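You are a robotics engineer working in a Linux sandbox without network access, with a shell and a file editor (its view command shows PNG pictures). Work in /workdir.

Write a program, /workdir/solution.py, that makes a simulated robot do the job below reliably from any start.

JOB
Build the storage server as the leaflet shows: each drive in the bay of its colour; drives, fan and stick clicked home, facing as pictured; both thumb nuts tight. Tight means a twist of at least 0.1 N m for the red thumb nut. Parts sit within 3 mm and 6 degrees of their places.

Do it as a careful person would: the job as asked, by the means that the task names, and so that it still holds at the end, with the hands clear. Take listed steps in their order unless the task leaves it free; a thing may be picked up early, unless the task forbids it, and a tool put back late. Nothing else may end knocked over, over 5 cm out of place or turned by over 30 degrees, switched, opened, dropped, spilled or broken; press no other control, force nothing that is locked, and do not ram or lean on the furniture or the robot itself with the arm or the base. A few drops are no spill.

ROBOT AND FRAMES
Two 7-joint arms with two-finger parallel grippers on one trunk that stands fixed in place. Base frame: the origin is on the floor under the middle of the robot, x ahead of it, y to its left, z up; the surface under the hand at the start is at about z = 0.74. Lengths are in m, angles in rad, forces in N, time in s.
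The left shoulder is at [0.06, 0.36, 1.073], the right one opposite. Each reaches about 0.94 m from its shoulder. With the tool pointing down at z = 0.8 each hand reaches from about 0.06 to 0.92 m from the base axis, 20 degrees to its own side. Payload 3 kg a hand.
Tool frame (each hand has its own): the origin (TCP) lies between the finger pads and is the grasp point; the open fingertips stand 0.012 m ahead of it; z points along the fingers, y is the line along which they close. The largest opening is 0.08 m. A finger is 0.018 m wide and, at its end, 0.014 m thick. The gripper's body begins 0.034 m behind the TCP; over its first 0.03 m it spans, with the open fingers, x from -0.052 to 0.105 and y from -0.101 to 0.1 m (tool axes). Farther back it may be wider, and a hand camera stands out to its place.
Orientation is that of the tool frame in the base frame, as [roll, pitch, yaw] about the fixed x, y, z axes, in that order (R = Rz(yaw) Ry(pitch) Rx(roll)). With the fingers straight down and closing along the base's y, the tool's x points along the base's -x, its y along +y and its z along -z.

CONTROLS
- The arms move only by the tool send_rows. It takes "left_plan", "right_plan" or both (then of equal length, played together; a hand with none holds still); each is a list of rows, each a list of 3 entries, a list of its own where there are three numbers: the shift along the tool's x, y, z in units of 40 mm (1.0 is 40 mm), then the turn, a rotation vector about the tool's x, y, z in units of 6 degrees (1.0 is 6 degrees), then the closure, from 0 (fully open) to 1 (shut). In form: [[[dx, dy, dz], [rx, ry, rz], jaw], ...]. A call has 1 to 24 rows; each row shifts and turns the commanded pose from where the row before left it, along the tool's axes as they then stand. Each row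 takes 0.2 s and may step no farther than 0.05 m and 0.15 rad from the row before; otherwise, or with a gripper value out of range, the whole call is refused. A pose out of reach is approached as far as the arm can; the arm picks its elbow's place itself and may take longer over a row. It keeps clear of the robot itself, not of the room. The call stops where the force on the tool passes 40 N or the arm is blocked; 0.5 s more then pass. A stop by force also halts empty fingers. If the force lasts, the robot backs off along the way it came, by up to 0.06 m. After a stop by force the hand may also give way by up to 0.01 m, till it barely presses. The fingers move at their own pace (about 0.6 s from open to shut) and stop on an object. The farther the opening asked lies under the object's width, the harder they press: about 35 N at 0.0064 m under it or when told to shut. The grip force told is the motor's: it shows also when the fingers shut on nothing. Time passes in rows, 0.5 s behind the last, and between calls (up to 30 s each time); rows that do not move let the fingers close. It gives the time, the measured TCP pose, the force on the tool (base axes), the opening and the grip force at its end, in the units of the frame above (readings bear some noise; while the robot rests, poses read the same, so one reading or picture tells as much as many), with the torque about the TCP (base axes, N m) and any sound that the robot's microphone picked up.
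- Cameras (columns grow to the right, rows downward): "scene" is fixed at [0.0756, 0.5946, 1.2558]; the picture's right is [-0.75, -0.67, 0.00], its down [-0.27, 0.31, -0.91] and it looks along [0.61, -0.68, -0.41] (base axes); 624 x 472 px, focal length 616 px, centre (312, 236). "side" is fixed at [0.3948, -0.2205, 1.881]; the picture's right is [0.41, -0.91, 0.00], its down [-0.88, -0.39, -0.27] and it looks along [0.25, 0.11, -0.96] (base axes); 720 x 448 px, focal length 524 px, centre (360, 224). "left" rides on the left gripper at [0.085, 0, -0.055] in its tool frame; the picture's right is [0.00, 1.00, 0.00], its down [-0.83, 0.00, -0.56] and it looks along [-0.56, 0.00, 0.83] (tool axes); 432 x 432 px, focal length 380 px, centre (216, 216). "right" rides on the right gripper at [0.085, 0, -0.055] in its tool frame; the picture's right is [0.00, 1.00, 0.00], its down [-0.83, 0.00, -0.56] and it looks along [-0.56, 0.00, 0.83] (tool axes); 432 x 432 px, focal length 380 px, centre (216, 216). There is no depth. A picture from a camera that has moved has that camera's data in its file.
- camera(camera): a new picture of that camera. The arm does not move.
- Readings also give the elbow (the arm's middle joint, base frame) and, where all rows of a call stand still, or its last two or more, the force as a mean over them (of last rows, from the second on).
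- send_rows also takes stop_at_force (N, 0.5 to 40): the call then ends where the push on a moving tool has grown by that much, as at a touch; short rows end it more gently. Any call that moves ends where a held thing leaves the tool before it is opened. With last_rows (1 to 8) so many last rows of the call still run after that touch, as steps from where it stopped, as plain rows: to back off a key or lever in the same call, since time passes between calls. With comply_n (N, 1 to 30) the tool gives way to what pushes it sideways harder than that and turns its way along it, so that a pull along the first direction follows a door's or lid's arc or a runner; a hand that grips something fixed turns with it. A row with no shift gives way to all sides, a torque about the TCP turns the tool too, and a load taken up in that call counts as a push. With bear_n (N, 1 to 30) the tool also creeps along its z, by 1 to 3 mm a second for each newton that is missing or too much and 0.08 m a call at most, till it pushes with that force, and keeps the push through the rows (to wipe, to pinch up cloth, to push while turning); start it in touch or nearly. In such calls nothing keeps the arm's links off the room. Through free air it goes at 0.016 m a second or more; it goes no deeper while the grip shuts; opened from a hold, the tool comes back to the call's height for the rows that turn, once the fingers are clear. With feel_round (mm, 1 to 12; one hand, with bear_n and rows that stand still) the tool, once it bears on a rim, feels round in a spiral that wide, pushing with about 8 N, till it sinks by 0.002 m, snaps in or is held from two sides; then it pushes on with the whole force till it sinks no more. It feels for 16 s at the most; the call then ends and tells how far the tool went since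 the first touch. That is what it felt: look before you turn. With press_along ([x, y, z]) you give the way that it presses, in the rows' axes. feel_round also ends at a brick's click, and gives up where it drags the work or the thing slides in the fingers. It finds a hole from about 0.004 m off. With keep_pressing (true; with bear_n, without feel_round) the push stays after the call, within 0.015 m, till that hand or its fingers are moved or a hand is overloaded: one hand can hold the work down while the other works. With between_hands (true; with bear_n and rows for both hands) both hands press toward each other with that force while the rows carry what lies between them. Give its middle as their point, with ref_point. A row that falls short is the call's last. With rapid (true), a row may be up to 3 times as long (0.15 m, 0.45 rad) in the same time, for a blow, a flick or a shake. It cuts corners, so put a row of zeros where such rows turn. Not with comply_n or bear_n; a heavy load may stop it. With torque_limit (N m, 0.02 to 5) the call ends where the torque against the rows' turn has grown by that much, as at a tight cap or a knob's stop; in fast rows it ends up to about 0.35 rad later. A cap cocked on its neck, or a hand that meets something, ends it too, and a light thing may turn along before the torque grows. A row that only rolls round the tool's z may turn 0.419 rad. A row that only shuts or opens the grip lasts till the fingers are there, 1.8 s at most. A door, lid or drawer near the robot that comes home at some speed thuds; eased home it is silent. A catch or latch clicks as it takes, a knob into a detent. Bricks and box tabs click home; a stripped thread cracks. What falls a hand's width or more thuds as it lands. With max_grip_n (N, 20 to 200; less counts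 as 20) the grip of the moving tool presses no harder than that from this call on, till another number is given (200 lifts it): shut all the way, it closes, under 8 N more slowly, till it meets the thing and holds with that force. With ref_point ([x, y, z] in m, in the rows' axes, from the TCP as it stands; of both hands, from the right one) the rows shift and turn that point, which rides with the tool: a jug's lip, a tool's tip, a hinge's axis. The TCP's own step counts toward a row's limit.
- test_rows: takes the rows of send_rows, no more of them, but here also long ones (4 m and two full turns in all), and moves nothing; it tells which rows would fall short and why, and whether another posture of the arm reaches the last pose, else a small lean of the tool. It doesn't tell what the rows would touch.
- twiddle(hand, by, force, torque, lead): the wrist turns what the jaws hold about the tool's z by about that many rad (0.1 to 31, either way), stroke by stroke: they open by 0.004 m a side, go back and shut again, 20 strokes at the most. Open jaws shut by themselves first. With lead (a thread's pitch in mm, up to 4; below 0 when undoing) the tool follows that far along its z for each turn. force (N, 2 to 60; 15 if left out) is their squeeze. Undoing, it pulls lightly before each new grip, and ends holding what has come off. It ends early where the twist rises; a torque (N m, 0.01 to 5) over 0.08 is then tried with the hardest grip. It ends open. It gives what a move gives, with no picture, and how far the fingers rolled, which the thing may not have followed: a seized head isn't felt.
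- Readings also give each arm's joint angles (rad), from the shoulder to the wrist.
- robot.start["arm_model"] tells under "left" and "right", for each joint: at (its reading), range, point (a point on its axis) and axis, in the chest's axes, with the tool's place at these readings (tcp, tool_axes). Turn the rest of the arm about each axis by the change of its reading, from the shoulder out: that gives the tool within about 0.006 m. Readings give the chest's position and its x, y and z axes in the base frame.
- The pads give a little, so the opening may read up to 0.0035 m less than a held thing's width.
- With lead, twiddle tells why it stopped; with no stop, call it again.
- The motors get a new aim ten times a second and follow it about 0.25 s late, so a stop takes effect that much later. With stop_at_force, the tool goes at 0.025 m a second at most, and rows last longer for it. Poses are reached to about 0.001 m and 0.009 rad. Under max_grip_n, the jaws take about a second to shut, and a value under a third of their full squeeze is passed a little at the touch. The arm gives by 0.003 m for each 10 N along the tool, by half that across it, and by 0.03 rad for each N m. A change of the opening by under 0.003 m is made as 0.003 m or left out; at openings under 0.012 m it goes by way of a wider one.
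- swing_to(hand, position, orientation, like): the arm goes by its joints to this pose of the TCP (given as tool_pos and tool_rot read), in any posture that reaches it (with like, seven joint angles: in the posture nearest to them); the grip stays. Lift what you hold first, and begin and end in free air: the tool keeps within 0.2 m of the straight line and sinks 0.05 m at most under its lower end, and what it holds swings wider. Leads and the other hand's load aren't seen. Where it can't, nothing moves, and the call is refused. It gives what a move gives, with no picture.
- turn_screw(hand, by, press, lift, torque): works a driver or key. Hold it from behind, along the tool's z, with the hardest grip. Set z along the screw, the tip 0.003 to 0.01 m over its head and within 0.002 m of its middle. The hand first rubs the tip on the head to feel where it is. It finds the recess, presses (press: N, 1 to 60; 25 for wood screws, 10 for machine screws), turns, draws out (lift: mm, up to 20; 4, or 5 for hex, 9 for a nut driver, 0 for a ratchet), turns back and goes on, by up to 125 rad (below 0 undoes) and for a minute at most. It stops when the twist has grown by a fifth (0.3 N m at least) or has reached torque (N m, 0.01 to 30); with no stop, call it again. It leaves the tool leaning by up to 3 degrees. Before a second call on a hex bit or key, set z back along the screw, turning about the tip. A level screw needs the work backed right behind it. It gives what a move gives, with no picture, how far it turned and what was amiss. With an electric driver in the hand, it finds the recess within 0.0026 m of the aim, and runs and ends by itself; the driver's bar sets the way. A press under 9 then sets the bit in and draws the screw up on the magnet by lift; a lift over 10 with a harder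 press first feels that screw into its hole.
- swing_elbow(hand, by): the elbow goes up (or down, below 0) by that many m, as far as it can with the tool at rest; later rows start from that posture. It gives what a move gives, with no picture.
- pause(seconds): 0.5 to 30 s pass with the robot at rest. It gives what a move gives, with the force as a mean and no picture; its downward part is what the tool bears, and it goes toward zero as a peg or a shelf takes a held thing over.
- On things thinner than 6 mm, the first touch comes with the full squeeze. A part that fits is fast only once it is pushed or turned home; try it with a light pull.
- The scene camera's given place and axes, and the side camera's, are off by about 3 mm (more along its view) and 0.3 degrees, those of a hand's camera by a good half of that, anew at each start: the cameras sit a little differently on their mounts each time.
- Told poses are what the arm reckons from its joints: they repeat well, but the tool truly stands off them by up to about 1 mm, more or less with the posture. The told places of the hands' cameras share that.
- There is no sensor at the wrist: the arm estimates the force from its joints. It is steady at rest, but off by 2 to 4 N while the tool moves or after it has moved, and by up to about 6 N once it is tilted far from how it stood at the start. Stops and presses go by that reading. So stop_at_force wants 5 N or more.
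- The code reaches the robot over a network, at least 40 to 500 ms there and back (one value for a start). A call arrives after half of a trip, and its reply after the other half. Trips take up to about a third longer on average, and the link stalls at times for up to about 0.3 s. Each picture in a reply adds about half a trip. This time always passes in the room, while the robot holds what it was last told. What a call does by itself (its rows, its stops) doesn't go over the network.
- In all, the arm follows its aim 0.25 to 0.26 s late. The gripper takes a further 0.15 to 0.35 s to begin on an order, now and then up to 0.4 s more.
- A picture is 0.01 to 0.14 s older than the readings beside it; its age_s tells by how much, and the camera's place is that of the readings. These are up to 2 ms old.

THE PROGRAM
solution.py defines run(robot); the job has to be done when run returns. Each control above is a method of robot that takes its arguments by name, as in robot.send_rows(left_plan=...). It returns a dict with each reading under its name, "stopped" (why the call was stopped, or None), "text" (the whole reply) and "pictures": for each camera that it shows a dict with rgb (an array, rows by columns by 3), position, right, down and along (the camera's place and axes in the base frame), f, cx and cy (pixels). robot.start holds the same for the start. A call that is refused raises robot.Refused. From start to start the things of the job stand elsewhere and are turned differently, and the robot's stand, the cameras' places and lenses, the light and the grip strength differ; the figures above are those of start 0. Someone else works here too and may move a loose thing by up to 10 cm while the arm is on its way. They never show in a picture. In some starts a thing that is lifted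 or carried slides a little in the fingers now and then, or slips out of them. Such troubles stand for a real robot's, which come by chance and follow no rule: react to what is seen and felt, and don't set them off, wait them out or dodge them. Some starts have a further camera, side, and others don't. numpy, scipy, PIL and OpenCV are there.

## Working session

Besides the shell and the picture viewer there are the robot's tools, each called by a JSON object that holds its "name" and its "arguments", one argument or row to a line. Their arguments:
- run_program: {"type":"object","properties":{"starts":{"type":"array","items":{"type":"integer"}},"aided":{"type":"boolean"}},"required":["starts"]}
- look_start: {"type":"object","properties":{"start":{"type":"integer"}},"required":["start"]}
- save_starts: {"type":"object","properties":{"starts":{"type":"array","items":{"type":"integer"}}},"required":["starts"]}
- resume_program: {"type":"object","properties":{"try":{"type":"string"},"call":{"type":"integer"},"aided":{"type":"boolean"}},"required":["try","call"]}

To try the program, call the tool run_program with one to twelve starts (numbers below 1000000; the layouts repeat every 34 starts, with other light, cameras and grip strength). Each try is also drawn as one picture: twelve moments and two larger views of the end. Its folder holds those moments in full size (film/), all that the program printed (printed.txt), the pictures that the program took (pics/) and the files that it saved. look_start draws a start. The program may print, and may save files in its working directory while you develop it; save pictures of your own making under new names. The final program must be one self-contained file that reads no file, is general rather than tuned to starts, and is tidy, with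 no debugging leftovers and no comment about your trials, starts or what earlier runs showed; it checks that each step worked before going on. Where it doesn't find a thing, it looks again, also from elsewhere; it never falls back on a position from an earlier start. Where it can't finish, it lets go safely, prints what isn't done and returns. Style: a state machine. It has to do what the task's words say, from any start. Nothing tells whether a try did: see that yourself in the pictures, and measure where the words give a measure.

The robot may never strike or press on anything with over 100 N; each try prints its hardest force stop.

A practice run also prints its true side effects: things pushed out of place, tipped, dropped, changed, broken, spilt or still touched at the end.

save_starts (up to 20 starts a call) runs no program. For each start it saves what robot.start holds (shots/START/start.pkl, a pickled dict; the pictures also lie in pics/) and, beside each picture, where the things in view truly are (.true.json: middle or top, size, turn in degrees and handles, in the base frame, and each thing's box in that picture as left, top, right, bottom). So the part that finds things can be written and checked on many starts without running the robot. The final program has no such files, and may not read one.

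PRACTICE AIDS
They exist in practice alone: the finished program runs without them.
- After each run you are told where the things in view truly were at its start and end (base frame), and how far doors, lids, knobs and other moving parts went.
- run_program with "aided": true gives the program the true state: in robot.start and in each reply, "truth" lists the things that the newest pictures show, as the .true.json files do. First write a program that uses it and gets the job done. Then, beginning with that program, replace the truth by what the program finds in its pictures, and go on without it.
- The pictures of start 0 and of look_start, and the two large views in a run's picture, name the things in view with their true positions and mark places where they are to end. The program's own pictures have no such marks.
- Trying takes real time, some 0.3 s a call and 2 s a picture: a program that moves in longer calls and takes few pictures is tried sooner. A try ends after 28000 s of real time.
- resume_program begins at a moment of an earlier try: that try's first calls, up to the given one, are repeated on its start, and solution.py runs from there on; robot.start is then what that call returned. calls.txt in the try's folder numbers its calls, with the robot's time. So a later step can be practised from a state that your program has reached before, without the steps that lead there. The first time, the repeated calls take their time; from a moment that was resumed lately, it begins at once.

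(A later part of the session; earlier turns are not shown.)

```bash
cd /workdir && cat src/g_job.py
```

```text
# ---------------------------------------------------------------- the job

class State(enum.Enum):
    (SURVEY, CHOOSE, SLIDE, DRAG, PICK, HAND_OVER, CARRY, SET_DOWN, INSERT, REGRIP,
     PRESS, TAMP, SCREW, CHECK, RECOVER, FINISH, DONE) = range(17)


class Step:
    """A place in the chassis, the things that may go there, and how they are made fast.

    The hand lets go short of the place where it would touch a neighbour. Over that goal lies the mouth of a slot
    that the thing is tucked into, and the thing may stand proud by so much before it is made fast. Where the lid
    would hide the place from the hand's camera, the hand first stops at a lookout. All are in mm."""

    def __init__(self, things, position, fastening, proud, any_way=False, short=0.0, mouth=0.0, lookout=(0, 0, 0)):
        self.things, self.seat, self.fastening, self.any_way = things, shift(*np.multiply(position, MM)), fastening, any_way
        self.proud, self.short, self.mouth, self.lookout = proud * MM, short * MM, mouth * MM, np.multiply(lookout, MM)
        self.felt, self.done, self.misses, self.pushes = False, False, 0, 0

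    def fits(self, grip):
        """A nut is screwed on with the hand along its axis."""
        return self.fastening is not State.SCREW or grip.straight


def leaflet_steps(world):
    lid_top = POST_TOP + LID_THICKNESS
    return [*(Step([drive], (x, 0, DECK), State.PRESS, 18) for drive, x in zip(world.drives, BAYS.values())),
            Step([world.fan], (FAN_X, 0, DECK), State.PRESS, 0, short=12, mouth=4),
            Step([world.filter], (FILTER_X, 0, DECK), State.TAMP, 12, mouth=18),
            *(Step(world.panels, (0, y, DECK), State.TAMP, 10, mouth=16) for y in (GROOVE_Y, -GROOVE_Y)),
            Step([world.lid], (0, 0, POST_TOP), None, 3, any_way=True),
            *(Step(world.nuts, (x, 0, lid_top), State.SCREW, 5.9, any_way=True) for x in (POST_X, -POST_X)),
            Step([world.stick], (*PORT, DECK), State.PRESS, 5, lookout=(0, -14, 42))]


def station(x, y, lean, yaw=0):
    """The tool's pose from which its camera looks down on the bench."""
    return shift(x, y, BENCH_Z + 0.56) @ turn(z=yaw * DEG) @ turn(y=-lean * DEG) @ frame(rotation=[[0, -1, 0], [-1, 0, 0], [0, 0, -1]]) @ inverse(CAMERA)


STATIONS = [[station(0.57, 0.3, 10), station(0.57, 0.04, 10), station(0.57, -0.2, 10), station(0.6, -0.42, 10, -15)],
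            [station(0.78, -0.48, 0, -15), station(0.78, -0.25, 0), station(0.78, 0.0, 0), station(0.78, 0.27, 0)]]
NUT_PITCH = 0.8
TWISTS = ((15, 0.2), (15, 0.2), (40, 0.2), (40, 0.18), (40, 0.16), (40, 0.14), (40, 0.14))
PATIENCE = 80
REPEAT_COST = 0.4
LOOSE_PLAY = (2.5 * MM, 2 * MM, 3 * DEG)


def moved(before, after):
    distance, angle = apart(before, after)
    return distance > 12 * MM or angle > 12 * DEG


class Build:
    """The state machine. Each state's method does its part and returns the next state."""

    def __init__(self, robot):
        self.link = Link(robot)
        self.world = World(self.link)
        self.planner = Planner(self.world)
        self.steps = leaflet_steps(self.world)
        self.step = self.thing = self.plan = self.tool = None
        self.aligned = self.unsure = False
        self.keep_out = Boxes()
        self.effort = self.surveys = 0

    def run(self):
        state = State.SURVEY
        while state is not State.DONE:
            self.effort += 1
            if self.effort > 2 * PATIENCE:
                state = State.FINISH
            try:
                state = getattr(self, state.name.lower())()
            except Trouble as trouble:
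                print(f"{state.name}: {trouble}")
                self.effort += 5
                state = State.RECOVER

    # ------------------------------------------------------------ moves

    def travel(self, arm, goal):
        if arm.wandered > (1.2 if self.world.load(arm) else 0.6):
            self.park(arm)
        self.go(arm, goal)

    def go(self, arm, goal):
        if sum(apart(arm.pose, goal)) > 5 * MM:
            arm.way_out = UP
            poses = self.planner.route(arm, goal)
            stopped = arm.follow(poses) if poses else "no free way"
            if stopped or moved(arm.pose, goal):
                raise Trouble(f"the {arm.side} hand did not arrive: {stopped}")

    def skim(self, thing, goal):
        """Carries the thing close over the others until the tool is over the goal, if there is such a way. Returns whether it did."""
        arm = thing.carrier
        route = self.planner.low_route(thing, held(thing), arm.pose, goal)
        ways = ([raised(pose, extra) for pose in route.poses] for extra in (0, 0.015, 0.04))
        poses = next((way for way in ways if self.planner.room(arm, way) > 2 * MM), None)
        if not poses:
            return False
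        poses, arm.way_out = [arm.pose, *arm.chain.between(arm.pose, poses[0], 0.012), *poses[1:]], UP
        summit = len(poses) - int(np.argmax([round(pose[2, 3], 4) for pose in poses[::-1]]))
        stopped = arm.follow(poses[1:summit]) or arm.follow(poses[summit:], stop_at_force=12)
        self.feel_load(arm)
        if stopped:
            raise Trouble(f"the {arm.side} hand did not get through: {stopped}")
        return True

    def park(self, arm):
        goal = shift(0.45, -0.5 * arm.chain.sign, BENCH_Z + 0.38) @ DOWN
        if moved(arm.pose, goal):
            self.go(arm, goal)
        if arm.wandered > 0.3:
            arm.straighten()

    def rise(self, arm):
        """Lifts the hand over the things the way it came, gently at first."""
        height = above(arm.pose, self.planner.riding(arm))[2, 3] - arm.pose[2, 3]
        if height > 5 * MM:
            clear, top = (raised(arm.pose, by, arm.way_out) for by in (min(0.04, height), height))
            stopped = arm.follow(arm.chain.between(arm.pose, clear, 0.006) + arm.chain.between(clear, top, 0.02))
            self.feel_load(arm)
            if stopped and stopped != OUT_OF_REACH:
                raise Trouble(f"the {arm.side} hand could not rise: {stopped}")

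    def descend(self, arm, goal, force=8, step=0.012, up=UP):
        """Goes over the goal and down to it, stopping at a touch. Returns the height that is left."""
        over, arm.way_out = raised(goal, arm.pose[2, 3] - goal[2, 3], up), up
        arm.follow(arm.chain.between(arm.pose, over, 0.012) + [over] + arm.chain.between(over, goal, step), stop_at_force=force)
        self.feel_load(arm)
        return arm.pose[2, 3] - goal[2, 3]

    def come_down(self, arm, goal, force=8, up=UP):
        if self.descend(arm, goal, force, up=up) > 3 * MM:
            raise Trouble(f"the {arm.side} hand met something on its way down")

    def feel_load(self, arm):
        load = self.world.load(arm)
        if load and arm.empty:
            raise Trouble(f"the {load.name} slipped out")

    def reach_for(self, thing, arm, grip):
        """Brings the open hand down round the thing and shuts it. Returns False if the thing had moved."""
        world, planned = self.world, thing.pose
        grip.cost += REPEAT_COST
        self.park(world.other(arm))
        obstacles = world.solids(thing, world.bench, world.rack)
        arm.opening = grip.release
        for opening in np.clip(grip.width + np.array([12, 20]) * MM, grip.release, FULL_OPENING):
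            hand = arm.hand(opening).at(planned @ grip.approach)
            if not grip.roll and hand.gap(obstacles) > 4 * MM and lowest(hand) > BENCH_Z - MM:
                arm.opening = opening
        self.travel(arm, above(planned @ grip.approach, arm.hand()))
        for lift in (0.04, 0.0):
            view = world.picture(arm)
            if view.frames(view.project((thing.pose @ grip.pose)[:3, 3])[0], 30):
                if not world.locate(thing, [view]) or moved(planned, thing.pose):
                    self.rise(arm)
                    return False
            if grip.snug and not lift:
                self.straddle(thing, arm, thing.pose @ grip.pose)
            else:
                up = grip.way_out(thing.pose)
                self.come_down(arm, shift(*lift * up) @ thing.pose @ grip.approach, 10, up)
        self.take(thing, arm, grip)
        return True

    def straddle(self, thing, arm, tool):
        """Gets the jaws round a thing as wide as their opening.

        With the hand rolled a little, one finger feels the thing's top. The other, beside it, shoves it into line."""
        up = max(np.r_[thing.pose[:3, :3].T, -thing.pose[:3, :3].T], key=lambda axis: axis[2])
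        obstacles = self.world.solids(thing, self.world.bench)
        side = max((1, -1), key=lambda side: thing.solid.at(shift(*0.004 * up - 0.012 * side * tool[:3, 1])).gap(obstacles))
        across = side * tool[:3, 1]
        tip = min(place(tool, [(x, side * FULL_OPENING / 2, FINGERTIP) for x in (-9 * MM, 9 * MM)]), key=lambda point: point @ up)
        depth = ((thing.solid.corners() - tip) @ up).max() / MM

        def pose(out, under, roll=1.5):
            return shift(*tip + (out * across + (depth - under) * up) * MM) @ turn(*roll * DEG * np.cross(up, across)) @ shift(*-tip) @ tool

        def under():
            return depth - (place(arm.pose @ inverse(tool), tip) - tip) @ up / MM

        self.come_down(arm, pose(2.5, -4))
        self.descend(arm, pose(2.5, 7), 5, 1 * MM)
        touch = under()
        for start, end in ((2.5, -4), (-4, -6), (-6, -8), (-8, -10)):
            arm.creep([pose(start, touch - 1), pose(end, touch - 1), pose(end - 0.5, touch + 1), pose(end - 0.5, depth, 0)], 34)
            if under() > touch + min(4, 0.45 * depth):
                break

    def tuck(self, thing, goal, step):
        """Lowers a long thing into its slot. One corner goes in first and finds the slot's end, then the rest swings down.

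        Of a panel it is the corner under the hand, whose place is known best."""
        arm, tool, mouth = thing.carrier, inverse(thing.local), step.mouth
        half = thing.shape.solid.half[0] * [1, 1, 0]
        corner = np.sign(tool[:3, 3]) * half * (half == half.max()) * (1 if thing in self.world.panels else -1)
        along, across = unit(corner), unit(np.cross(UP, corner))

        def pose(inside, height, aside=0, tilt=8.3 * DEG):
            return goal @ shift(*corner + (aside * across - inside * along) * MM + height * UP) @ turn(*tilt * across) @ shift(*-corner) @ tool

        slack = 1.5 * (step.misses % 3)
        sway, beyond = 0.012 * half.max() / MM + slack / 3, 0.7 + 0.013 * half.max() / MM + slack
        path = [pose(4 + slack, mouth + under * MM, side * sway) for under, side in ((3, 0), (0, 0), (-1.5, 1), (-3, -1), (-5, 1), (-9, 0))]
        arm.creep(path + [pose(-beyond, mouth - 9 * MM), pose(-beyond, max(mouth - 12 * MM, 0), tilt=0)], 20)

    def take(self, thing, arm, grip):
        arm.set_opening(max(grip.width - 8 * MM, 0))
        if not -min(4 * MM, 0.6 * grip.width) < arm.gap - grip.width < 2.5 * MM + 0.012 * abs(grip.roll):
            arm.set_opening(min(max(arm.gap, grip.width) + 10 * MM, FULL_OPENING))
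            raise Trouble(f"the {arm.side} hand missed the {thing.name}")
        arm.width = grip.width
        miss = (inverse(arm.pose) @ thing.pose @ grip.approach)[:3, 3] * [1, 0, 1]
        askew = thing.fallen and not thing.poise and not square(thing.pose)
        thing.play = LOOSE_PLAY if askew else (1.2 * MM, 0.1 * MM, 0.4 * DEG + min(thing.shape.lean, DEG))
        thing.carrier, thing.local = arm, shift(*miss) @ inverse(grip.pose)

    def let_go(self, arm):
        thing = self.world.load(arm)
        thing.put(thing.pose)
        arm.set_opening(loose(arm.width))

    def over_top(self, thing, arm, grip, height):
        """Brings the shut fingertips this high over the thing's top."""
        self.park(self.world.other(arm))
        arm.opening = 0.0
        self.travel(arm, above(thing.pose @ grip.pose, arm.hand()))
        self.descend(arm, raised(thing.pose @ grip.pose, height), up=grip.way_out(thing.pose))

    def over_seated(self, thing):
        """Gets ready to press on a thing in the chassis. Returns the arm and its pose in touch with the seated thing."""
        self.step.pushes += 1
        holds = self.planner.holds(thing, raised(thing.pose, 2 * MM), self.planner.every_hold(thing.presses))
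        if not holds:
            raise Trouble(f"no way to press the {thing.name}")
        _, arm, grip = holds[0]
        self.over_top(thing, arm, grip, self.step.short + 6 * MM)
        return arm, thing.pose @ grip.pose

    def find_chassis(self, views):
        """Measures the chassis anew. If its edges are in sight but not where they were, it has to be looked for."""
        self.unsure = 0 < self.world.refine(self.world.chassis, views) <= FAIR_SHARE
        if self.unsure:
            raise Trouble("the chassis has moved")

    def seat(self, thing):
        """Takes the thing to be in the place of this step, whichever way round it was put there."""
        seats = [self.world.chassis.pose @ self.step.seat @ spin for spin in thing.alike]
        thing.put(min(seats, key=lambda seat: sum(apart(seat, thing.pose))), self.world.chassis)

    def errands(self):
        """The things that may be moved now, each with its step: nuts out of the server's way, any drive, or the next on the leaflet."""
        world, steps = self.world, [step for step in self.steps if not step.done]
        steps = sorted((step for step in steps if step.things[0] in world.drives), key=lambda step: not step.things[0].fallen) or steps[:1]
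        errands = [] if world.lid.carrier else [(nut, None) for nut in self.planner.stranded(self.keep_out)]
        for step in steps:
            seat, loose_things = world.chassis.pose @ step.seat, [thing for thing in step.things if thing.carrier is None]
            errands += [(thing, step) for thing in sorted(loose_things, key=lambda thing: apart(thing.pose, seat)[0])]
        return errands

    def arrange(self, thing, step):
        """Plans how the thing gets to the step's place or, with no step, out of the way. Returns the state that begins it, if any."""
        planner, arm = self.planner, thing.carrier
        self.thing, self.step = thing, step
        goals = []
        if step:
            spins = thing.alike if step.any_way or thing.fallen and thing is self.world.stick else thing.alike[:1]
            goals = [raised(self.world.chassis.pose @ step.seat @ spin, step.short) for spin in spins]

        def carry(starts):
            return planner.carry(thing, starts, goals, step, self.keep_out)

        self.plan = carry([held(thing)] if arm else planner.grasps(thing))
        if self.plan:
            return State.PICK if not arm else State.HAND_OVER if self.plan.second else State.CARRY
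        if arm:
            return self.put_back(thing)
        self.plan = planner.haul(thing, carry)
        return self.plan and State.DRAG

    def put_back(self, thing):
        """A held thing that can't go on returns to where it was taken or to a free place, to be taken another way."""
        self.effort += 5
        self.plan = self.planner.direct(thing, [held(thing)], [thing.origin]) or self.planner.righting(thing, [held(thing)], self.keep_out)
        if not self.plan:
            raise Trouble(f"no way to move the {thing.name}")
        return State.CARRY

    # ------------------------------------------------------------ states

    def survey(self):
        """Looks over the bench, and again from other places while something is missing."""
        world, views = self.world, []
        aside = (0, 0.05, -0.05)[self.surveys % 3]
        self.surveys += 1
        for stations in STATIONS:
            for pose in stations:
                arm = world.arms[int(pose[1, 3] < -0.1)]
                if not world.load(arm):
                    self.park(world.other(arm))
                    arm.opening = 0.05 if arm.camera_offset is None else FULL_OPENING
                    self.travel(arm, shift(0, aside, -abs(aside)) @ pose)
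                    views.append(world.picture(arm))
            world.chassis.lost, self.unsure = world.chassis.lost or self.unsure, False
            missing = [thing.name for thing in world.things if thing.lost and not world.locate(thing, views)]
            if not missing:
                return State.CHOOSE
        raise Trouble(f"not found: {', '.join(missing)}")

    def choose(self):
        """Decides what is to be moved next."""
        world, planner = self.world, self.planner
        if any(map(world.load, world.arms)):
            if self.effort > PATIENCE:
                return self.put_back(self.thing)
            return State.SURVEY if self.unsure else self.arrange(self.thing, self.step)
        if self.effort > PATIENCE:
            return State.FINISH
        if self.unsure or any(thing.lost for thing in world.things):
            return State.SURVEY
        distance, angle = apart(world.chassis.pose, planner.stand())
        if not self.aligned and distance < 15 * MM and angle < 5 * DEG:
            self.aligned, self.effort = True, 0
        if self.aligned:
            self.keep_out, errands = SERVER.at(world.chassis.pose), self.errands()
        else:
            self.plan, blockers, swept = planner.slide_path()
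            self.keep_out, errands = Boxes.joined([SERVER.at(planner.stand()), swept]), [(thing, None) for thing in blockers]
        if not errands:
            return State.FINISH if self.aligned else State.SLIDE
        for thing, step in errands:
            state = self.arrange(thing, step)
            if state:
                return state
        self.thing.lost = True
        raise Trouble(f"no way to take the {self.thing.name}")

    def drag(self):
        """Slides a thing that can't be gripped where it lies to a better place, under the shut fingertips."""
        (_, arm, grip), way = self.plan
        self.effort += 8
        self.over_top(self.thing, arm, grip, 6 * MM)
        arm.creep([raised(arm.pose, -0.014)], 6)
        pressing = raised(arm.pose, -3 * MM)
        arm.follow([pressing, *arm.chain.between(pressing, shift(*way) @ pressing, 5 * MM)], stop_at_force=25)
        self.thing.put(shift(*(arm.pose - pressing)[:2, 3]) @ self.thing.pose)
        self.rise(arm)
        self.world.locate(self.thing, [self.world.picture(arm)])
        return State.CHOOSE

    def slide(self):
        """Slides the chassis toward its stand, holding it by a bay and taking some of its weight."""
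        chassis = self.world.chassis
        (_, arm, grip), poses = self.planner.slide_hold(self.plan)
        if self.reach_for(chassis, arm, grip):
            steps = [inverse(a @ grip.pose) @ b @ grip.pose for a, b in zip(poses, poses[1:])]
            stopped = arm.follow(list(itertools.accumulate(steps, np.matmul, initial=raised(arm.pose, 4 * MM))))
            self.let_go(arm)
            self.rise(arm)
            self.world.locate(chassis, [self.world.picture(arm)])
            if stopped:
                raise Trouble(f"the chassis stuck: {stopped}")
        return State.CHOOSE

    def pick(self):
        """Takes the thing and tries it with a light pull. One that holds fast in its place has clicked or is on its thread."""
        thing, step, (_, arm, grip) = self.thing, self.step, self.plan.first
        if not self.reach_for(thing, arm, grip):
            return State.CHOOSE
        thing.origin, start = thing.pose, arm.pose
        in_place = step and step.fastening in (State.PRESS, State.SCREW) and apart(thing.pose, self.world.chassis.pose @ step.seat)[0] < 6 * MM
        arm.way_out = arm.way_out if grip.along_fingers else UP
        fast = arm.creep([raised(start, LIFT, arm.way_out)], 9 if in_place else 25)
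        self.feel_load(arm)
        if thing.fallen and thing in self.world.panels:
            return self.missed()
        if not fast:
            return State.HAND_OVER if self.plan.second else State.CARRY
        self.descend(arm, start)
        if in_place and step.fastening is State.SCREW:
            return State.SCREW
        self.let_go(arm)
        self.rise(arm)
        if not in_place:
            raise Trouble(f"the {thing.name} is stuck")
        step.felt = True
        self.seat(thing)
        return State.CHECK

    def hand_over(self):
        world, thing = self.world, self.thing
        giver, (_, taker, grip) = thing.carrier, self.plan.second
        self.rise(giver)
        self.travel(giver, self.plan.meeting @ inverse(thing.local))
        world.gauge(thing, [world.picture(giver)])
        taker.opening = min(grip.width + 12 * MM, FULL_OPENING)
        self.travel(taker, thing.pose @ grip.pose @ shift(z=-0.06))
        view = world.picture(taker)
        seen, _ = fit(thing.shape, thing.pose, [view], Boxes(), thing.shape.middle(thing.pose), [2 * MM] * 3 + [1 * DEG] * 3)
        if taker.follow(taker.chain.between(taker.pose, seen @ grip.pose @ shift(z=-0.04), 0.012)
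                        + [seen @ grip.pose @ shift(z=z) for z in np.linspace(-0.04, 0, 5)], stop_at_force=8):
            raise Trouble("the hands met at the handover")
        thing.put(seen, giver)
        self.take(thing, taker, grip)
        giver.set_opening(loose(giver.width))
        giver.follow([giver.pose @ shift(z=-back) for back in np.r_[np.arange(0.003, 0.025, 0.003), 0.04, 0.06, 0.08]])
        self.feel_load(taker)
        world.gauge(thing, [world.picture(taker)])
        self.park(giver)
        return State.CHOOSE

    def carry(self):
        """Brings the thing just over its goal and measures both. Panels, whose tilt in the fingers can't be seen, go high."""
        world, thing, step = self.world, self.thing, self.plan.final and self.step
        arm, chassis, goal = thing.carrier, world.chassis, self.plan.goal
        seat, planned, entry = inverse(chassis.pose) @ goal, goal @ inverse(thing.local), self.planner.entry(thing, goal)
        self.park(world.other(arm))
        lookout = chassis.pose[:3, :3] @ step.lookout if step else np.zeros(3)
        if thing in world.panels or not self.skim(thing, shift(*lookout) @ raised(planned, entry)):
            self.rise(arm)
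            over = above(shift(*lookout) @ planned, self.planner.riding(arm))
            if not self.planner.route(arm, over):
                return self.put_back(thing)
            self.travel(arm, over)
        for near in (False,) if lookout.any() else (False, True):
            views = [world.picture(arm)]
            self.feel_load(arm)
            world.gauge(thing, views)
            if step and thing is not world.lid:
                self.find_chassis(views)
                goal = chassis.pose @ seat
            self.tool = goal @ inverse(thing.local)
            if moved(planned, self.tool):
                self.rise(arm)
                return State.CHOOSE
            if not near and self.descend(arm, raised(self.tool, entry)) > 3 * MM:
                return self.missed()
        return State.INSERT if step else State.SET_DOWN

    def missed(self):
        """The held thing met something too early."""
        self.thing.play = LOOSE_PLAY
        if self.step:
            self.step.misses += 1
            if self.thing in self.world.panels:
                return State.REGRIP
        raise Trouble(f"the {self.thing.name} did not reach its place")

    def set_down(self):
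        arm = self.thing.carrier
        self.descend(arm, raised(self.tool, -3 * MM), 9, 2 * MM)
        self.let_go(arm)
        self.thing.fallen |= not square(self.thing.pose)
        self.rise(arm)
        self.world.locate(self.thing, [self.world.picture(arm)])
        return State.CHOOSE

    def insert(self):
        """Lowers the thing into its place, feeling for the opening if it has to."""
        thing, step, arm, tool = self.thing, self.step, self.thing.carrier, self.tool
        self.link.clicked, step.pushes = False, 0
        if step.mouth:
            self.tuck(thing, tool @ thing.local, step)
        left = self.descend(arm, raised(tool, -3 * MM), 9, 2 * MM) - 3 * MM
        if left > step.proud and not step.mouth:
            arm.send([np.eye(4)] * 2, bear_n=8, feel_round=5, press_along=(-UP @ arm.pose[:3, :3]).tolist())
            self.feel_load(arm)
            left = arm.pose[2, 3] - tool[2, 3]
        pushed = step.fastening is State.PRESS and not step.short and not self.link.clicked
        if left > step.proud or pushed and left < MM:
            return self.missed()
        if step.fastening is State.SCREW:
            return State.SCREW
        if pushed:
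            self.descend(arm, raised(tool, -10 * MM), 34, 1 * MM)
        step.felt = step.fastening is State.PRESS and self.link.clicked
        self.let_go(arm)
        self.seat(thing)
        self.rise(arm)
        return step.fastening if step.fastening and not step.felt else State.CHECK

    def regrip(self):
        """Stands a panel, which may have slid in the fingers unseen, on the deck beside its groove and takes it anew."""
        thing, arm = self.thing, self.thing.carrier
        grip = min(thing.grips, key=lambda grip: sum(apart(grip.pose, inverse(thing.local))))
        self.effort += 5
        self.rise(arm)
        stand = self.plan.goal @ shift(y=9 * MM * np.sign(self.step.seat[1, 3]))
        self.descend(arm, raised(stand @ grip.pose, 0.03))
        self.descend(arm, raised(stand @ grip.pose, -4 * MM), 14, 2 * MM)
        self.let_go(arm)
        thing.put(stand)
        self.descend(arm, stand @ grip.pose)
        self.take(thing, arm, grip)
        self.rise(arm)
        return State.CHOOSE

    def press(self):
        """Presses the thing down with the shut fingertips, ever more firmly, until it snaps home."""
        arm, goal = self.over_seated(self.thing)
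        for force, pace in ((34, 1 * MM), (40, 2 * MM)):
            if not self.link.clicked:
                self.descend(arm, raised(goal, -16 * MM), force, pace)
        self.step.felt = self.link.clicked
        self.rise(arm)
        return State.CHECK

    def tamp(self):
        """Presses lightly on the thing's top and feels that it is where it should be."""
        arm, goal = self.over_seated(self.thing)
        self.step.felt = abs(self.descend(arm, raised(goal, -6 * MM), 14, 1.5 * MM) - 6 * MM) < 2.5 * MM
        self.rise(arm)
        return State.CHECK

    def screw(self):
        """Runs the nut down its stud until the twist rises."""
        arm = self.thing.carrier
        self.seat(self.thing)
        arm.exact, arm.opening = None, 0.03
        for squeeze, torque in TWISTS:
            why = self.link.call("twiddle", hand=arm.side, by=20, force=squeeze, torque=torque, lead=NUT_PITCH)["text"].partition("stopped:")[2]
            if why:
                break
        self.step.felt = "torque asked" in why
        self.rise(arm)
        return State.CHECK

    def check(self):
        """The step is done if the thing was felt to go home and isn't seen elsewhere. Else it is pressed again, or counts as loose."""
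        world, thing, step = self.world, self.thing, self.step
        arm = min(world.arms, key=lambda arm: apart(arm.pose, thing.pose)[0])
        views = [world.picture(arm)]
        if step.fastening:
            world.refine(world.chassis, views)
        seat = thing.pose
        thing.fallen, thing.origin = bool(step.fastening) and not step.felt, seat
        seen = thing not in world.panels and world.locate(thing, views)
        step.felt |= seen and not step.fastening
        in_place = not seen or apart(seat, thing.pose)[0] < step.short + 9 * MM and thing.pose[2, 2] > np.cos(7 * DEG)
        if in_place and (step.felt or step.fastening in (State.PRESS, State.TAMP) and step.pushes < 2):
            thing.put(seat, world.chassis)
            if not step.felt:
                return step.fastening
            if thing is world.lid:
                world.merge_lid()
            step.done, self.effort = True, 0
            return State.CHOOSE
        thing.carrier, thing.local, step.felt = None, thing.pose, False
        raise Trouble(f"the {thing.name} is not home")

    def recover(self):
        """Frees the hands. A thing that slipped out has to be found again."""
        world = self.world
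        for arm in world.arms:
            load = world.load(arm)
            if load and (arm.empty or load is world.chassis):
                self.let_go(arm)
                load.lost, load.fallen = True, load is not world.chassis
                load.seat = self.step and self.step.seat
            self.rise(arm)
        return State.CHECK if self.step and not self.step.done and self.thing.carrier is world.chassis else State.CHOOSE

    def finish(self):
        """Sets down whatever is still held, clears the hands and tells what is left undone."""
        for arm in self.world.arms:
            with contextlib.suppress(Trouble):
                if self.world.load(arm):
                    self.descend(arm, raised(arm.pose, BENCH_Z - lowest(self.planner.riding(arm).at(arm.pose))), 15)
                    self.let_go(arm)
                self.rise(arm)
                self.park(arm)
        undone = [step.things[0].name for step in self.steps if not step.done]
        print(f"Not done: {', '.join(undone)}" if undone else "The server is built.")
        return State.DONE


def run(robot):
    Build(robot).run()
```

```bash
cd /workdir && cat src/b_arm.py; cat h8.py; cat src/z_dev.py
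```

```text
# ---------------------------------------------------------------- the arms

class Trouble(Exception):
    """A step did not work out."""


DOWN = turn(y=np.pi)
CAMERA = shift(0.085, 0, -0.055) @ frame(rotation=np.transpose([[0, 1, 0], [-0.8267, 0, -0.5627], [-0.5627, 0, 0.8267]]))
FULL_OPENING = 0.08
FINGERTIP = 0.012
WRIST = (0, 0, -0.207)
OUT_OF_REACH = "out of reach"


def finger_boxes(opening):
    inner = opening / 2 / MM
    steps = ((9.3, 14.5, -6, 12), (9.5, 17.3, -9, -6), (10, 19.7, -13, -9), (10, 22.6, -18, -13), (10.5, 26.5, -34, -18))
    return Boxes.spanning([[(-half, half), (sign * inner, sign * (inner + thick)), (back, front)]
                           for sign in (-1, 1) for half, thick, back, front in steps])


PALM = Boxes.spanning([[(-22, 22), (-103, 103), (-50, -34)], [(-31, 31), (-103, 103), (-110, -50)],
                       [(-52, -30), (-16, 16), (-83, -45)], [(78, 108), (-16, 16), (-85, -48)],
                       [(30, 90), (-16, 16), (-100, -68)], [(-44, 44), (-44, 44), (-290, -110)]])


def rod(start, end, radius):
    along = unit(end - start)
    across = unit(np.cross(along, UP + 1e-3))
    axes = np.transpose([along, across, np.cross(along, across)])
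    return Boxes((start + end) / 2, axes, [np.linalg.norm(end - start) / 2 + radius, radius, radius])


class Chain:
    """Kinematics of one arm, for many poses at once."""

    def __init__(self, model, chest, side):
        self.rest = np.array(model["at"])
        self.low, self.high = np.transpose(model["range"]) + [[0.08], [-0.08]]
        self.low[3] = 0.75
        self.points = place(chest, model["point"])
        self.axes = unit(np.array(model["axis"])) @ chest[:3, :3].T
        self.tool = chest @ frame(model["tcp"], Rotation.from_matrix(np.transpose(model["tool_axes"])).as_matrix())
        self.sign = 1 if side == "right" else -1

    def forward(self, joints):
        """Tool poses, joint points and joint axes."""
        moved = np.tile(np.eye(4), (len(joints), 1, 1))
        points, axes = [], []
        for point, axis, angle in zip(self.points, self.axes, (joints - self.rest).T):
            points.append(moved[:, :3, :3] @ point + moved[:, :3, 3])
            axes.append(moved[:, :3, :3] @ axis)
            step = np.tile(np.eye(4), (len(joints), 1, 1))
            step[:, :3, :3] = Rotation.from_rotvec(angle[:, None] * axis).as_matrix()
            step[:, :3, 3] = point - step[:, :3, :3] @ point
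            moved = moved @ step
        return moved @ self.tool, np.stack(points, 1), np.stack(axes, 1)

    def bearing(self, pose):
        wrist = place(pose, WRIST) - self.points[0]
        return np.arctan2(wrist[1], wrist[0])

    def split(self, pose):
        """Position, lean from straight down, and spin counted within the last joint's range."""
        axis = np.cross(-UP, pose[:3, 2])
        lean = unit(axis) * np.arctan2(np.linalg.norm(axis), -pose[2, 2])
        middle = self.bearing(pose) + self.sign * np.pi / 4
        spin = middle + wrapped(heading(turn(*-lean) @ pose @ DOWN) - middle)
        return np.r_[pose[:3, 3], lean[:2], spin]

    @staticmethod
    def merge(parts):
        return shift(*parts[:3]) @ turn(*parts[3:5]) @ turn(z=parts[5]) @ DOWN

    def span(self, start, goal):
        """The parts of both poses, such that the tool turns from one to the other the way round that the wrist can."""
        first, last = self.split(start), self.split(goal)
        if apart(start, goal)[1] < 0.3:
            last[5] = first[5] + wrapped(last[5] - first[5])
        return first, last

    def turning(self, start, goal):
        change = np.subtract(*self.span(start, goal))
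        return np.linalg.norm(change[3:5]) + abs(change[5])

    def between(self, start, goal, step):
        """Poses from start to goal, no farther apart than the step."""
        count = int(max(apart(start, goal)[0] / step, self.turning(start, goal) / min(3.5 * step, 0.14))) + 1
        return [self.merge(parts) for parts in np.linspace(*self.span(start, goal), count + 1)[1:]]

    def solve(self, poses):
        """Joint angles with the elbow up, and a strain that is infinite for poses out of reach."""
        goals = np.array(poses)
        bearing = np.array([self.bearing(pose) for pose in poses])
        spin = np.array([self.split(pose)[5] for pose in poses])
        joints = np.tile([0, 0.4, 0, 1.6, 0, 1.0, 0], (len(goals), 1))
        joints[:, 0], joints[:, 6] = self.sign * bearing, self.sign * (bearing - spin)
        for gain in [0.3] * 14 + [0.0] * 6:
            joints = np.clip(joints, self.low, self.high)
            tools, points, axes = self.forward(joints)
            error = np.c_[goals[:, :3, 3] - tools[:, :3, 3],
                          0.2 * Rotation.from_matrix(goals[:, :3, :3] @ tools[:, :3, :3].transpose(0, 2, 1)).as_rotvec()]
            slope = np.concatenate([np.cross(axes, tools[:, None, :3, 3] - points), 0.2 * axes], axis=2)
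            pull = -gain * joints * [0, 0, 1, 0, 0.3, 0, 0]
            rest = error - np.einsum("njk,nj->nk", slope, pull)
            solved = np.linalg.solve(slope.transpose(0, 2, 1) @ slope + 2e-4 * np.eye(6), rest[..., None])
            joints = joints + np.clip(pull + (slope @ solved)[..., 0], -0.4, 0.4)
        room = np.minimum(joints - self.low, self.high - joints)
        strain = np.exp(-np.maximum(room, 0) / 0.25).sum(1)
        return joints, np.where(np.linalg.norm(error, axis=1) < 1.5 * MM, strain, np.inf)

    def links(self, joints):
        """Boxes round the upper arm, forearm and wrist, for each set of joint angles."""
        tools, points, _ = self.forward(joints)
        return [Boxes.joined([rod(p[1], p[3], 0.065), rod(p[3], p[4], 0.055), rod(p[4], place(tool, WRIST), 0.045)])
                for tool, p in zip(tools, points)]

    def wrist_gaps(self, joints, obstacles):
        """How far the wrist and the fork on its inner side stay from the obstacles."""
        _, points, axes = self.forward(joints)
        inward, back = self.sign * axes[:, 5], unit(points[:, 3] - points[:, 4])
        balls = ((-0.01, 0, 0.052), (0.04, 0, 0.052), (0.085, 0, 0.046), (0.08, 0.07, 0.046), (0.06, 0.13, 0.05), (0.01, 0.19, 0.06))
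        return np.min([obstacles.distance(points[:, 4] + aside * inward + behind * back) - radius for aside, behind, radius in balls], 0)


class Link:
    """The robot and its newest readings."""

    def __init__(self, robot):
        self.robot = robot
        self.readings = dict(robot.start)
        self.clicked = False

    def call(self, control, **arguments):
        try:
            reply = getattr(self.robot, control)(**arguments)
        except self.robot.Refused as refusal:
            raise Trouble(f"{control} was refused: {refusal}") from refusal
        self.readings.update(reply)
        self.clicked |= "snap" in reply["text"]
        return reply


class Arm:
    """One arm: its readings, its room in space and its plain moves."""

    def __init__(self, link, side):
        self.link, self.side = link, side
        start = link.readings
        chest = frame(start["chest position"], np.transpose(start["chest axes"]))
        self.chain = Chain(start["arm_model"][side], chest, side)
        self.opening = min(self.gap, FULL_OPENING)
        self.camera_offset = None
        self.exact = None
        self.width = 0.0
        self.way_out = UP

    def reading(self, name):
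        return np.array(self.link.readings[f"{self.side}_{name}"], float)

    @property
    def pose(self):
        """The tool's pose: as the newest picture tells it, which is the finer measure, until the arm moves."""
        if self.exact is not None:
            return self.exact
        return frame(self.reading("tool_pos"), Rotation.from_euler("xyz", self.reading("tool_rot")).as_matrix())

    @property
    def gap(self):
        return float(self.reading("finger_gap"))

    @property
    def empty(self):
        """Whether the jaws have shut farther than the thing that they held would let them."""
        return self.gap < max(self.width - 4 * MM, 0.4 * self.width)

    @property
    def wandered(self):
        """How far the upper arm has rolled away from the posture with the elbow up, for which paths are planned."""
        return abs(self.reading("joint angles")[2] - self.chain.solve([self.pose])[0][0, 2])

    def hand(self, opening=None):
        """Boxes round the hand, in the tool frame."""
        return Boxes.joined([PALM, finger_boxes(self.gap if opening is None else opening)])

    def body(self):
        return Boxes.joined([self.hand().at(self.pose), *self.chain.links(self.reading("joint angles")[None])])

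    def send(self, steps, **options):
        """Sends steps given in the tool frame, and returns the reply."""
        closure = float(np.clip(1 - self.opening / FULL_OPENING, 0, 1))
        rows = [[(step[:3] / 0.04).tolist(), (step[3:] / (6 * DEG)).tolist(), closure] for step in map(untwist, steps)]
        self.exact = None
        return self.link.call("send_rows", **{f"{self.side}_plan": rows}, **options)

    def follow(self, poses, **options):
        """Runs through the poses, and returns why it was stopped, if it was."""
        steps = [inverse(a) @ b for a, b in zip([self.pose, *poses], poses)]
        for first in range(0, len(steps), 24):
            stopped = self.send(steps[first:first + 24], **options)["stopped"]
            if stopped:
                return stopped
            if apart(self.pose, poses[:first + 24][-1])[0] > 0.02:
                return OUT_OF_REACH
        return None

    def creep(self, corners, force):
        """Goes slowly from corner to corner, and stops where the push grows by this force."""
        corners = [self.pose, *corners]
        return self.follow([pose for a, b in zip(corners, corners[1:]) for pose in self.chain.between(a, b, 2 * MM) + [b]], stop_at_force=force)

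    def straighten(self):
        """Swings into the posture with the elbow up. The hand must be in free air."""
        position, orientation, like = self.reading("tool_pos"), self.reading("tool_rot"), self.chain.solve([self.pose])[0][0]
        self.exact = None
        self.link.call("swing_to", hand=self.side, position=position.tolist(), orientation=orientation.tolist(), like=like.tolist())

    def set_opening(self, opening, **options):
        self.opening = opening
        return self.send([np.eye(4)] * 2, **options)

_ls = leaflet_steps
def leaflet_steps(world): s = _ls(world); return s[:4] + s[5:6] + s[-1:]
Planner.stranded = lambda self, server: []
_i0 = Build.insert
def _ins(self):
    if self.thing is not self.world.stick: return _i0(self)
    arm, tool, th = self.thing.carrier, self.tool, self.thing
    for x, y in [(0, 0), (1, 0), (-1, 0), (0, 1), (0, -1), (0, 0), (1.7, 0), (-1.7, 0), (0, 1.7), (0, -1.7), (0, 0), (2.5, 0), (-2.5, 0), (0, 2.5), (0, -2.5), (0, 0)]:
        aim = shift(x * MM, y * MM) @ tool
        left = self.descend(arm, raised(aim, -3 * MM), 9, 2 * MM) - 3 * MM
        err = (arm.pose - tool)[:2, 3] / MM
        arm.follow([raised(arm.pose, 5 * MM), raised(arm.pose, 12 * MM - left)])
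        extra = ''
        if (x, y) == (0, 0):
            v = self.world.picture(arm)
            p, s = fit(th.shape, th.pose, [v], Boxes(), arm.pose, [3 * MM, 0.3 * MM, 1 * MM, 0.3 * DEG, 6 * DEG, 0.4 * DEG]); extra = _d(th.pose, p)
        log('PROBE', x, y, 'left %.1f' % (left / MM), err, extra, 'CLICK' if self.link.clicked else '')
        if self.link.clicked: break
    return State.DONE
Build.insert = _ins


# ================================================================ development hooks (not part of the final program)
import pickle, time, re, traceback
np.set_printoptions(precision=1, suppress=True, linewidth=200)
_log = None
_B = None
_n = [0]; _n0 = [0]; _t0 = time.time()
def log(*a):
    _log.write(' '.join(map(str, a)) + '\n'); _log.flush()
def _p(T):
    return f"({T[0,3]*1000:.1f},{T[1,3]*1000:.1f},{(T[2,3]-BENCH_Z)*1000:.1f} h{heading(T)/DEG:.1f} l{np.arccos(np.clip(abs(T[2,2]),0,1))/DEG:.1f})"
def _d(A, B):
    s = untwist(inverse(A) @ B); return f"{s[:3]*1000}{s[3:]/DEG}"
_call = Link.call
def _c(self, control, **k):
    if _n[0] - _n0[0] > CAP or time.time() - _t0 > 7000: raise RuntimeError('development cap')
    r = _call(self, control, **k); _n[0] += 1
    side = k.get('hand') or k.get('camera') or ('left' if 'left_plan' in k else 'right')
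    extra = ' | '.join(l for l in r['text'].split('\n') if l.strip() and 'mean force' not in l and 'stops so far' not in l and not re.match(r'(t|left_\w+|right_\w+|\w+ angles|chest \w+|truth|\w+ joints allow.*?):', l))
    if control != 'camera':
        opt = {a: b for a, b in k.items() if 'plan' not in a and a != 'hand'}
        n = len(k.get(side + '_plan', ()))
        P = np.array(r[side + '_tool_pos']) * 1000 - [0, 0, 740]
        log(f"   #{_n[0]} t{r['t']:.0f} {side[0]} {control if control!='send_rows' else n} {opt or ''} p{P} F{np.array(r[side+'_force'])} gap{r[side+'_finger_gap']*1000:.1f}/{r[side+'_finger_force']:.0f}", extra[:400])
    else:
        self.pic = r['pictures'][side]
    if 'truth' in r: self.truth = r['truth']
    return r
Link.call = _c
_pic = World.picture
def _picture(self, arm):
    v = _pic(self, arm); v.n = _n[0]
    pickle.dump(dict(pic=self.link.pic, camera=v.camera, blockers=(v.blockers.centre, v.blockers.axes, v.blockers.half), tool=arm.pose, side=arm.side, gap=arm.gap,
                     things=[(t.name, t.pose, t.lost) for t in self.things], truth=getattr(self.link, 'truth', None)), open(f'v{_n[0]:03d}.pkl', 'wb'))
    log(f"   #{_n[0]} picture {arm.side}")
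    return v
World.picture = _picture
_bf = best_fit
def best_fit(shape, guesses, *a, **k):
    p, m = _bf(shape, guesses, *a, **k); _marks.append(round(m, 2)); return p, m
_marks = []
def _wrap(name):
    f = getattr(World, name)
    def g(self, thing, views, *a, **k):
        before = thing.pose; _marks.clear(); t = time.time(); r = f(self, thing, views, *a, **k)
        log(f"      {name} {thing.name} {r if isinstance(r,bool) else round(r,2)} {_marks or ''} {_p(thing.pose)} d{_d(before, thing.pose) if apart(before,thing.pose)[0]<0.3 else ''} {time.time()-t:.1f}s")
        return r
    setattr(World, name, g)
for _name in ('locate', 'refine', 'gauge'): _wrap(_name)
def _state(s):
    f = getattr(Build, s)
    def g(self):
        log(f"{s.upper()} {self.thing.name if self.thing and s not in ('choose','survey','slide') else ''}"); t = time.time()
        if STOP and STOP(self, s): return State.DONE
        if s == 'choose':
            pickle.dump(dict(things=[(t.local, t.lost, None if t.carrier is None else getattr(t.carrier, 'side', 'chassis')) for t in self.world.things],
                             fallen=[(t.fallen, t.origin) for t in self.world.things], done=[x.done for x in self.steps], aligned=self.aligned, arms=[(a.camera_offset, a.opening, a.width) for a in self.world.arms],
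                             model=self.link.readings['arm_model'], readings={k: v for k, v in self.link.readings.items() if k not in ('pictures','truth')}, thing=self.thing and self.world.things.index(self.thing)), open(f's{_n[0]:03d}.pkl', 'wb'))
        try: r = f(self)
        except Trouble as e:
            log('TROUBLE', e); raise
        if s == 'choose' and r in (State.PICK, State.CARRY, State.HAND_OVER):
            c = self.plan
            log(f"   plan {self.thing.name} {'seat' if c.final else 'relay'} {c.first.arm.side} cost{c.first.cost:.2f} tool{_p(self.thing.pose@c.first.grip.pose)} goal{c.goal is not None and _p(c.goal)}", f"via {_p(c.meeting)} tool{_p(c.meeting@c.second.grip.pose)}" if c.second else '', f'{time.time()-t:.1f}s')
        return r
    setattr(Build, s, g)
for _s in State:
    if hasattr(Build, _s.name.lower()): _state(_s.name.lower())
def run(robot):
    global _log, _B
    _log = open('log.txt', 'w'); t = time.time()
    saved = pickle.loads(RESUME) if RESUME else None
    if saved and 'arm_model' not in robot.start: robot.start['arm_model'] = saved['model']
    _B = b = Build(robot)
    if saved:
        _n0[0] = _n[0] = saved['n']; w = b.world
        for th, (local, lost, car) in zip(w.things, saved['things']):
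            th.local, th.lost, th.carrier = local, lost, {None: None, 'chassis': w.chassis, 'left': w.arms[0], 'right': w.arms[1]}[car]
        for th, f in zip(w.things, saved.get('fallen', ())): th.fallen, th.origin = f
        for x, d in zip(b.steps, saved['done']): x.done = d
        if b.steps[8].done: w.merge_lid()
        for a, (o, op, wd) in zip(w.arms, saved['arms']): a.camera_offset, a.opening, a.width = o, op, wd
        b.aligned = saved['aligned']; b.thing = None if saved['thing'] is None else w.things[saved['thing']]
        _sv = Build.survey
        def once(self):
            Build.survey = _sv; return State.CHOOSE
        Build.survey = once
    try: b.run()
    except Exception:
        log(traceback.format_exc()); print(traceback.format_exc()[-600:])
    log(f"END done={sum(x.done for x in b.steps)} real {time.time()-t:.0f}s cpu {time.process_time():.0f}s sim {b.link.readings['t']:.0f}s")
```

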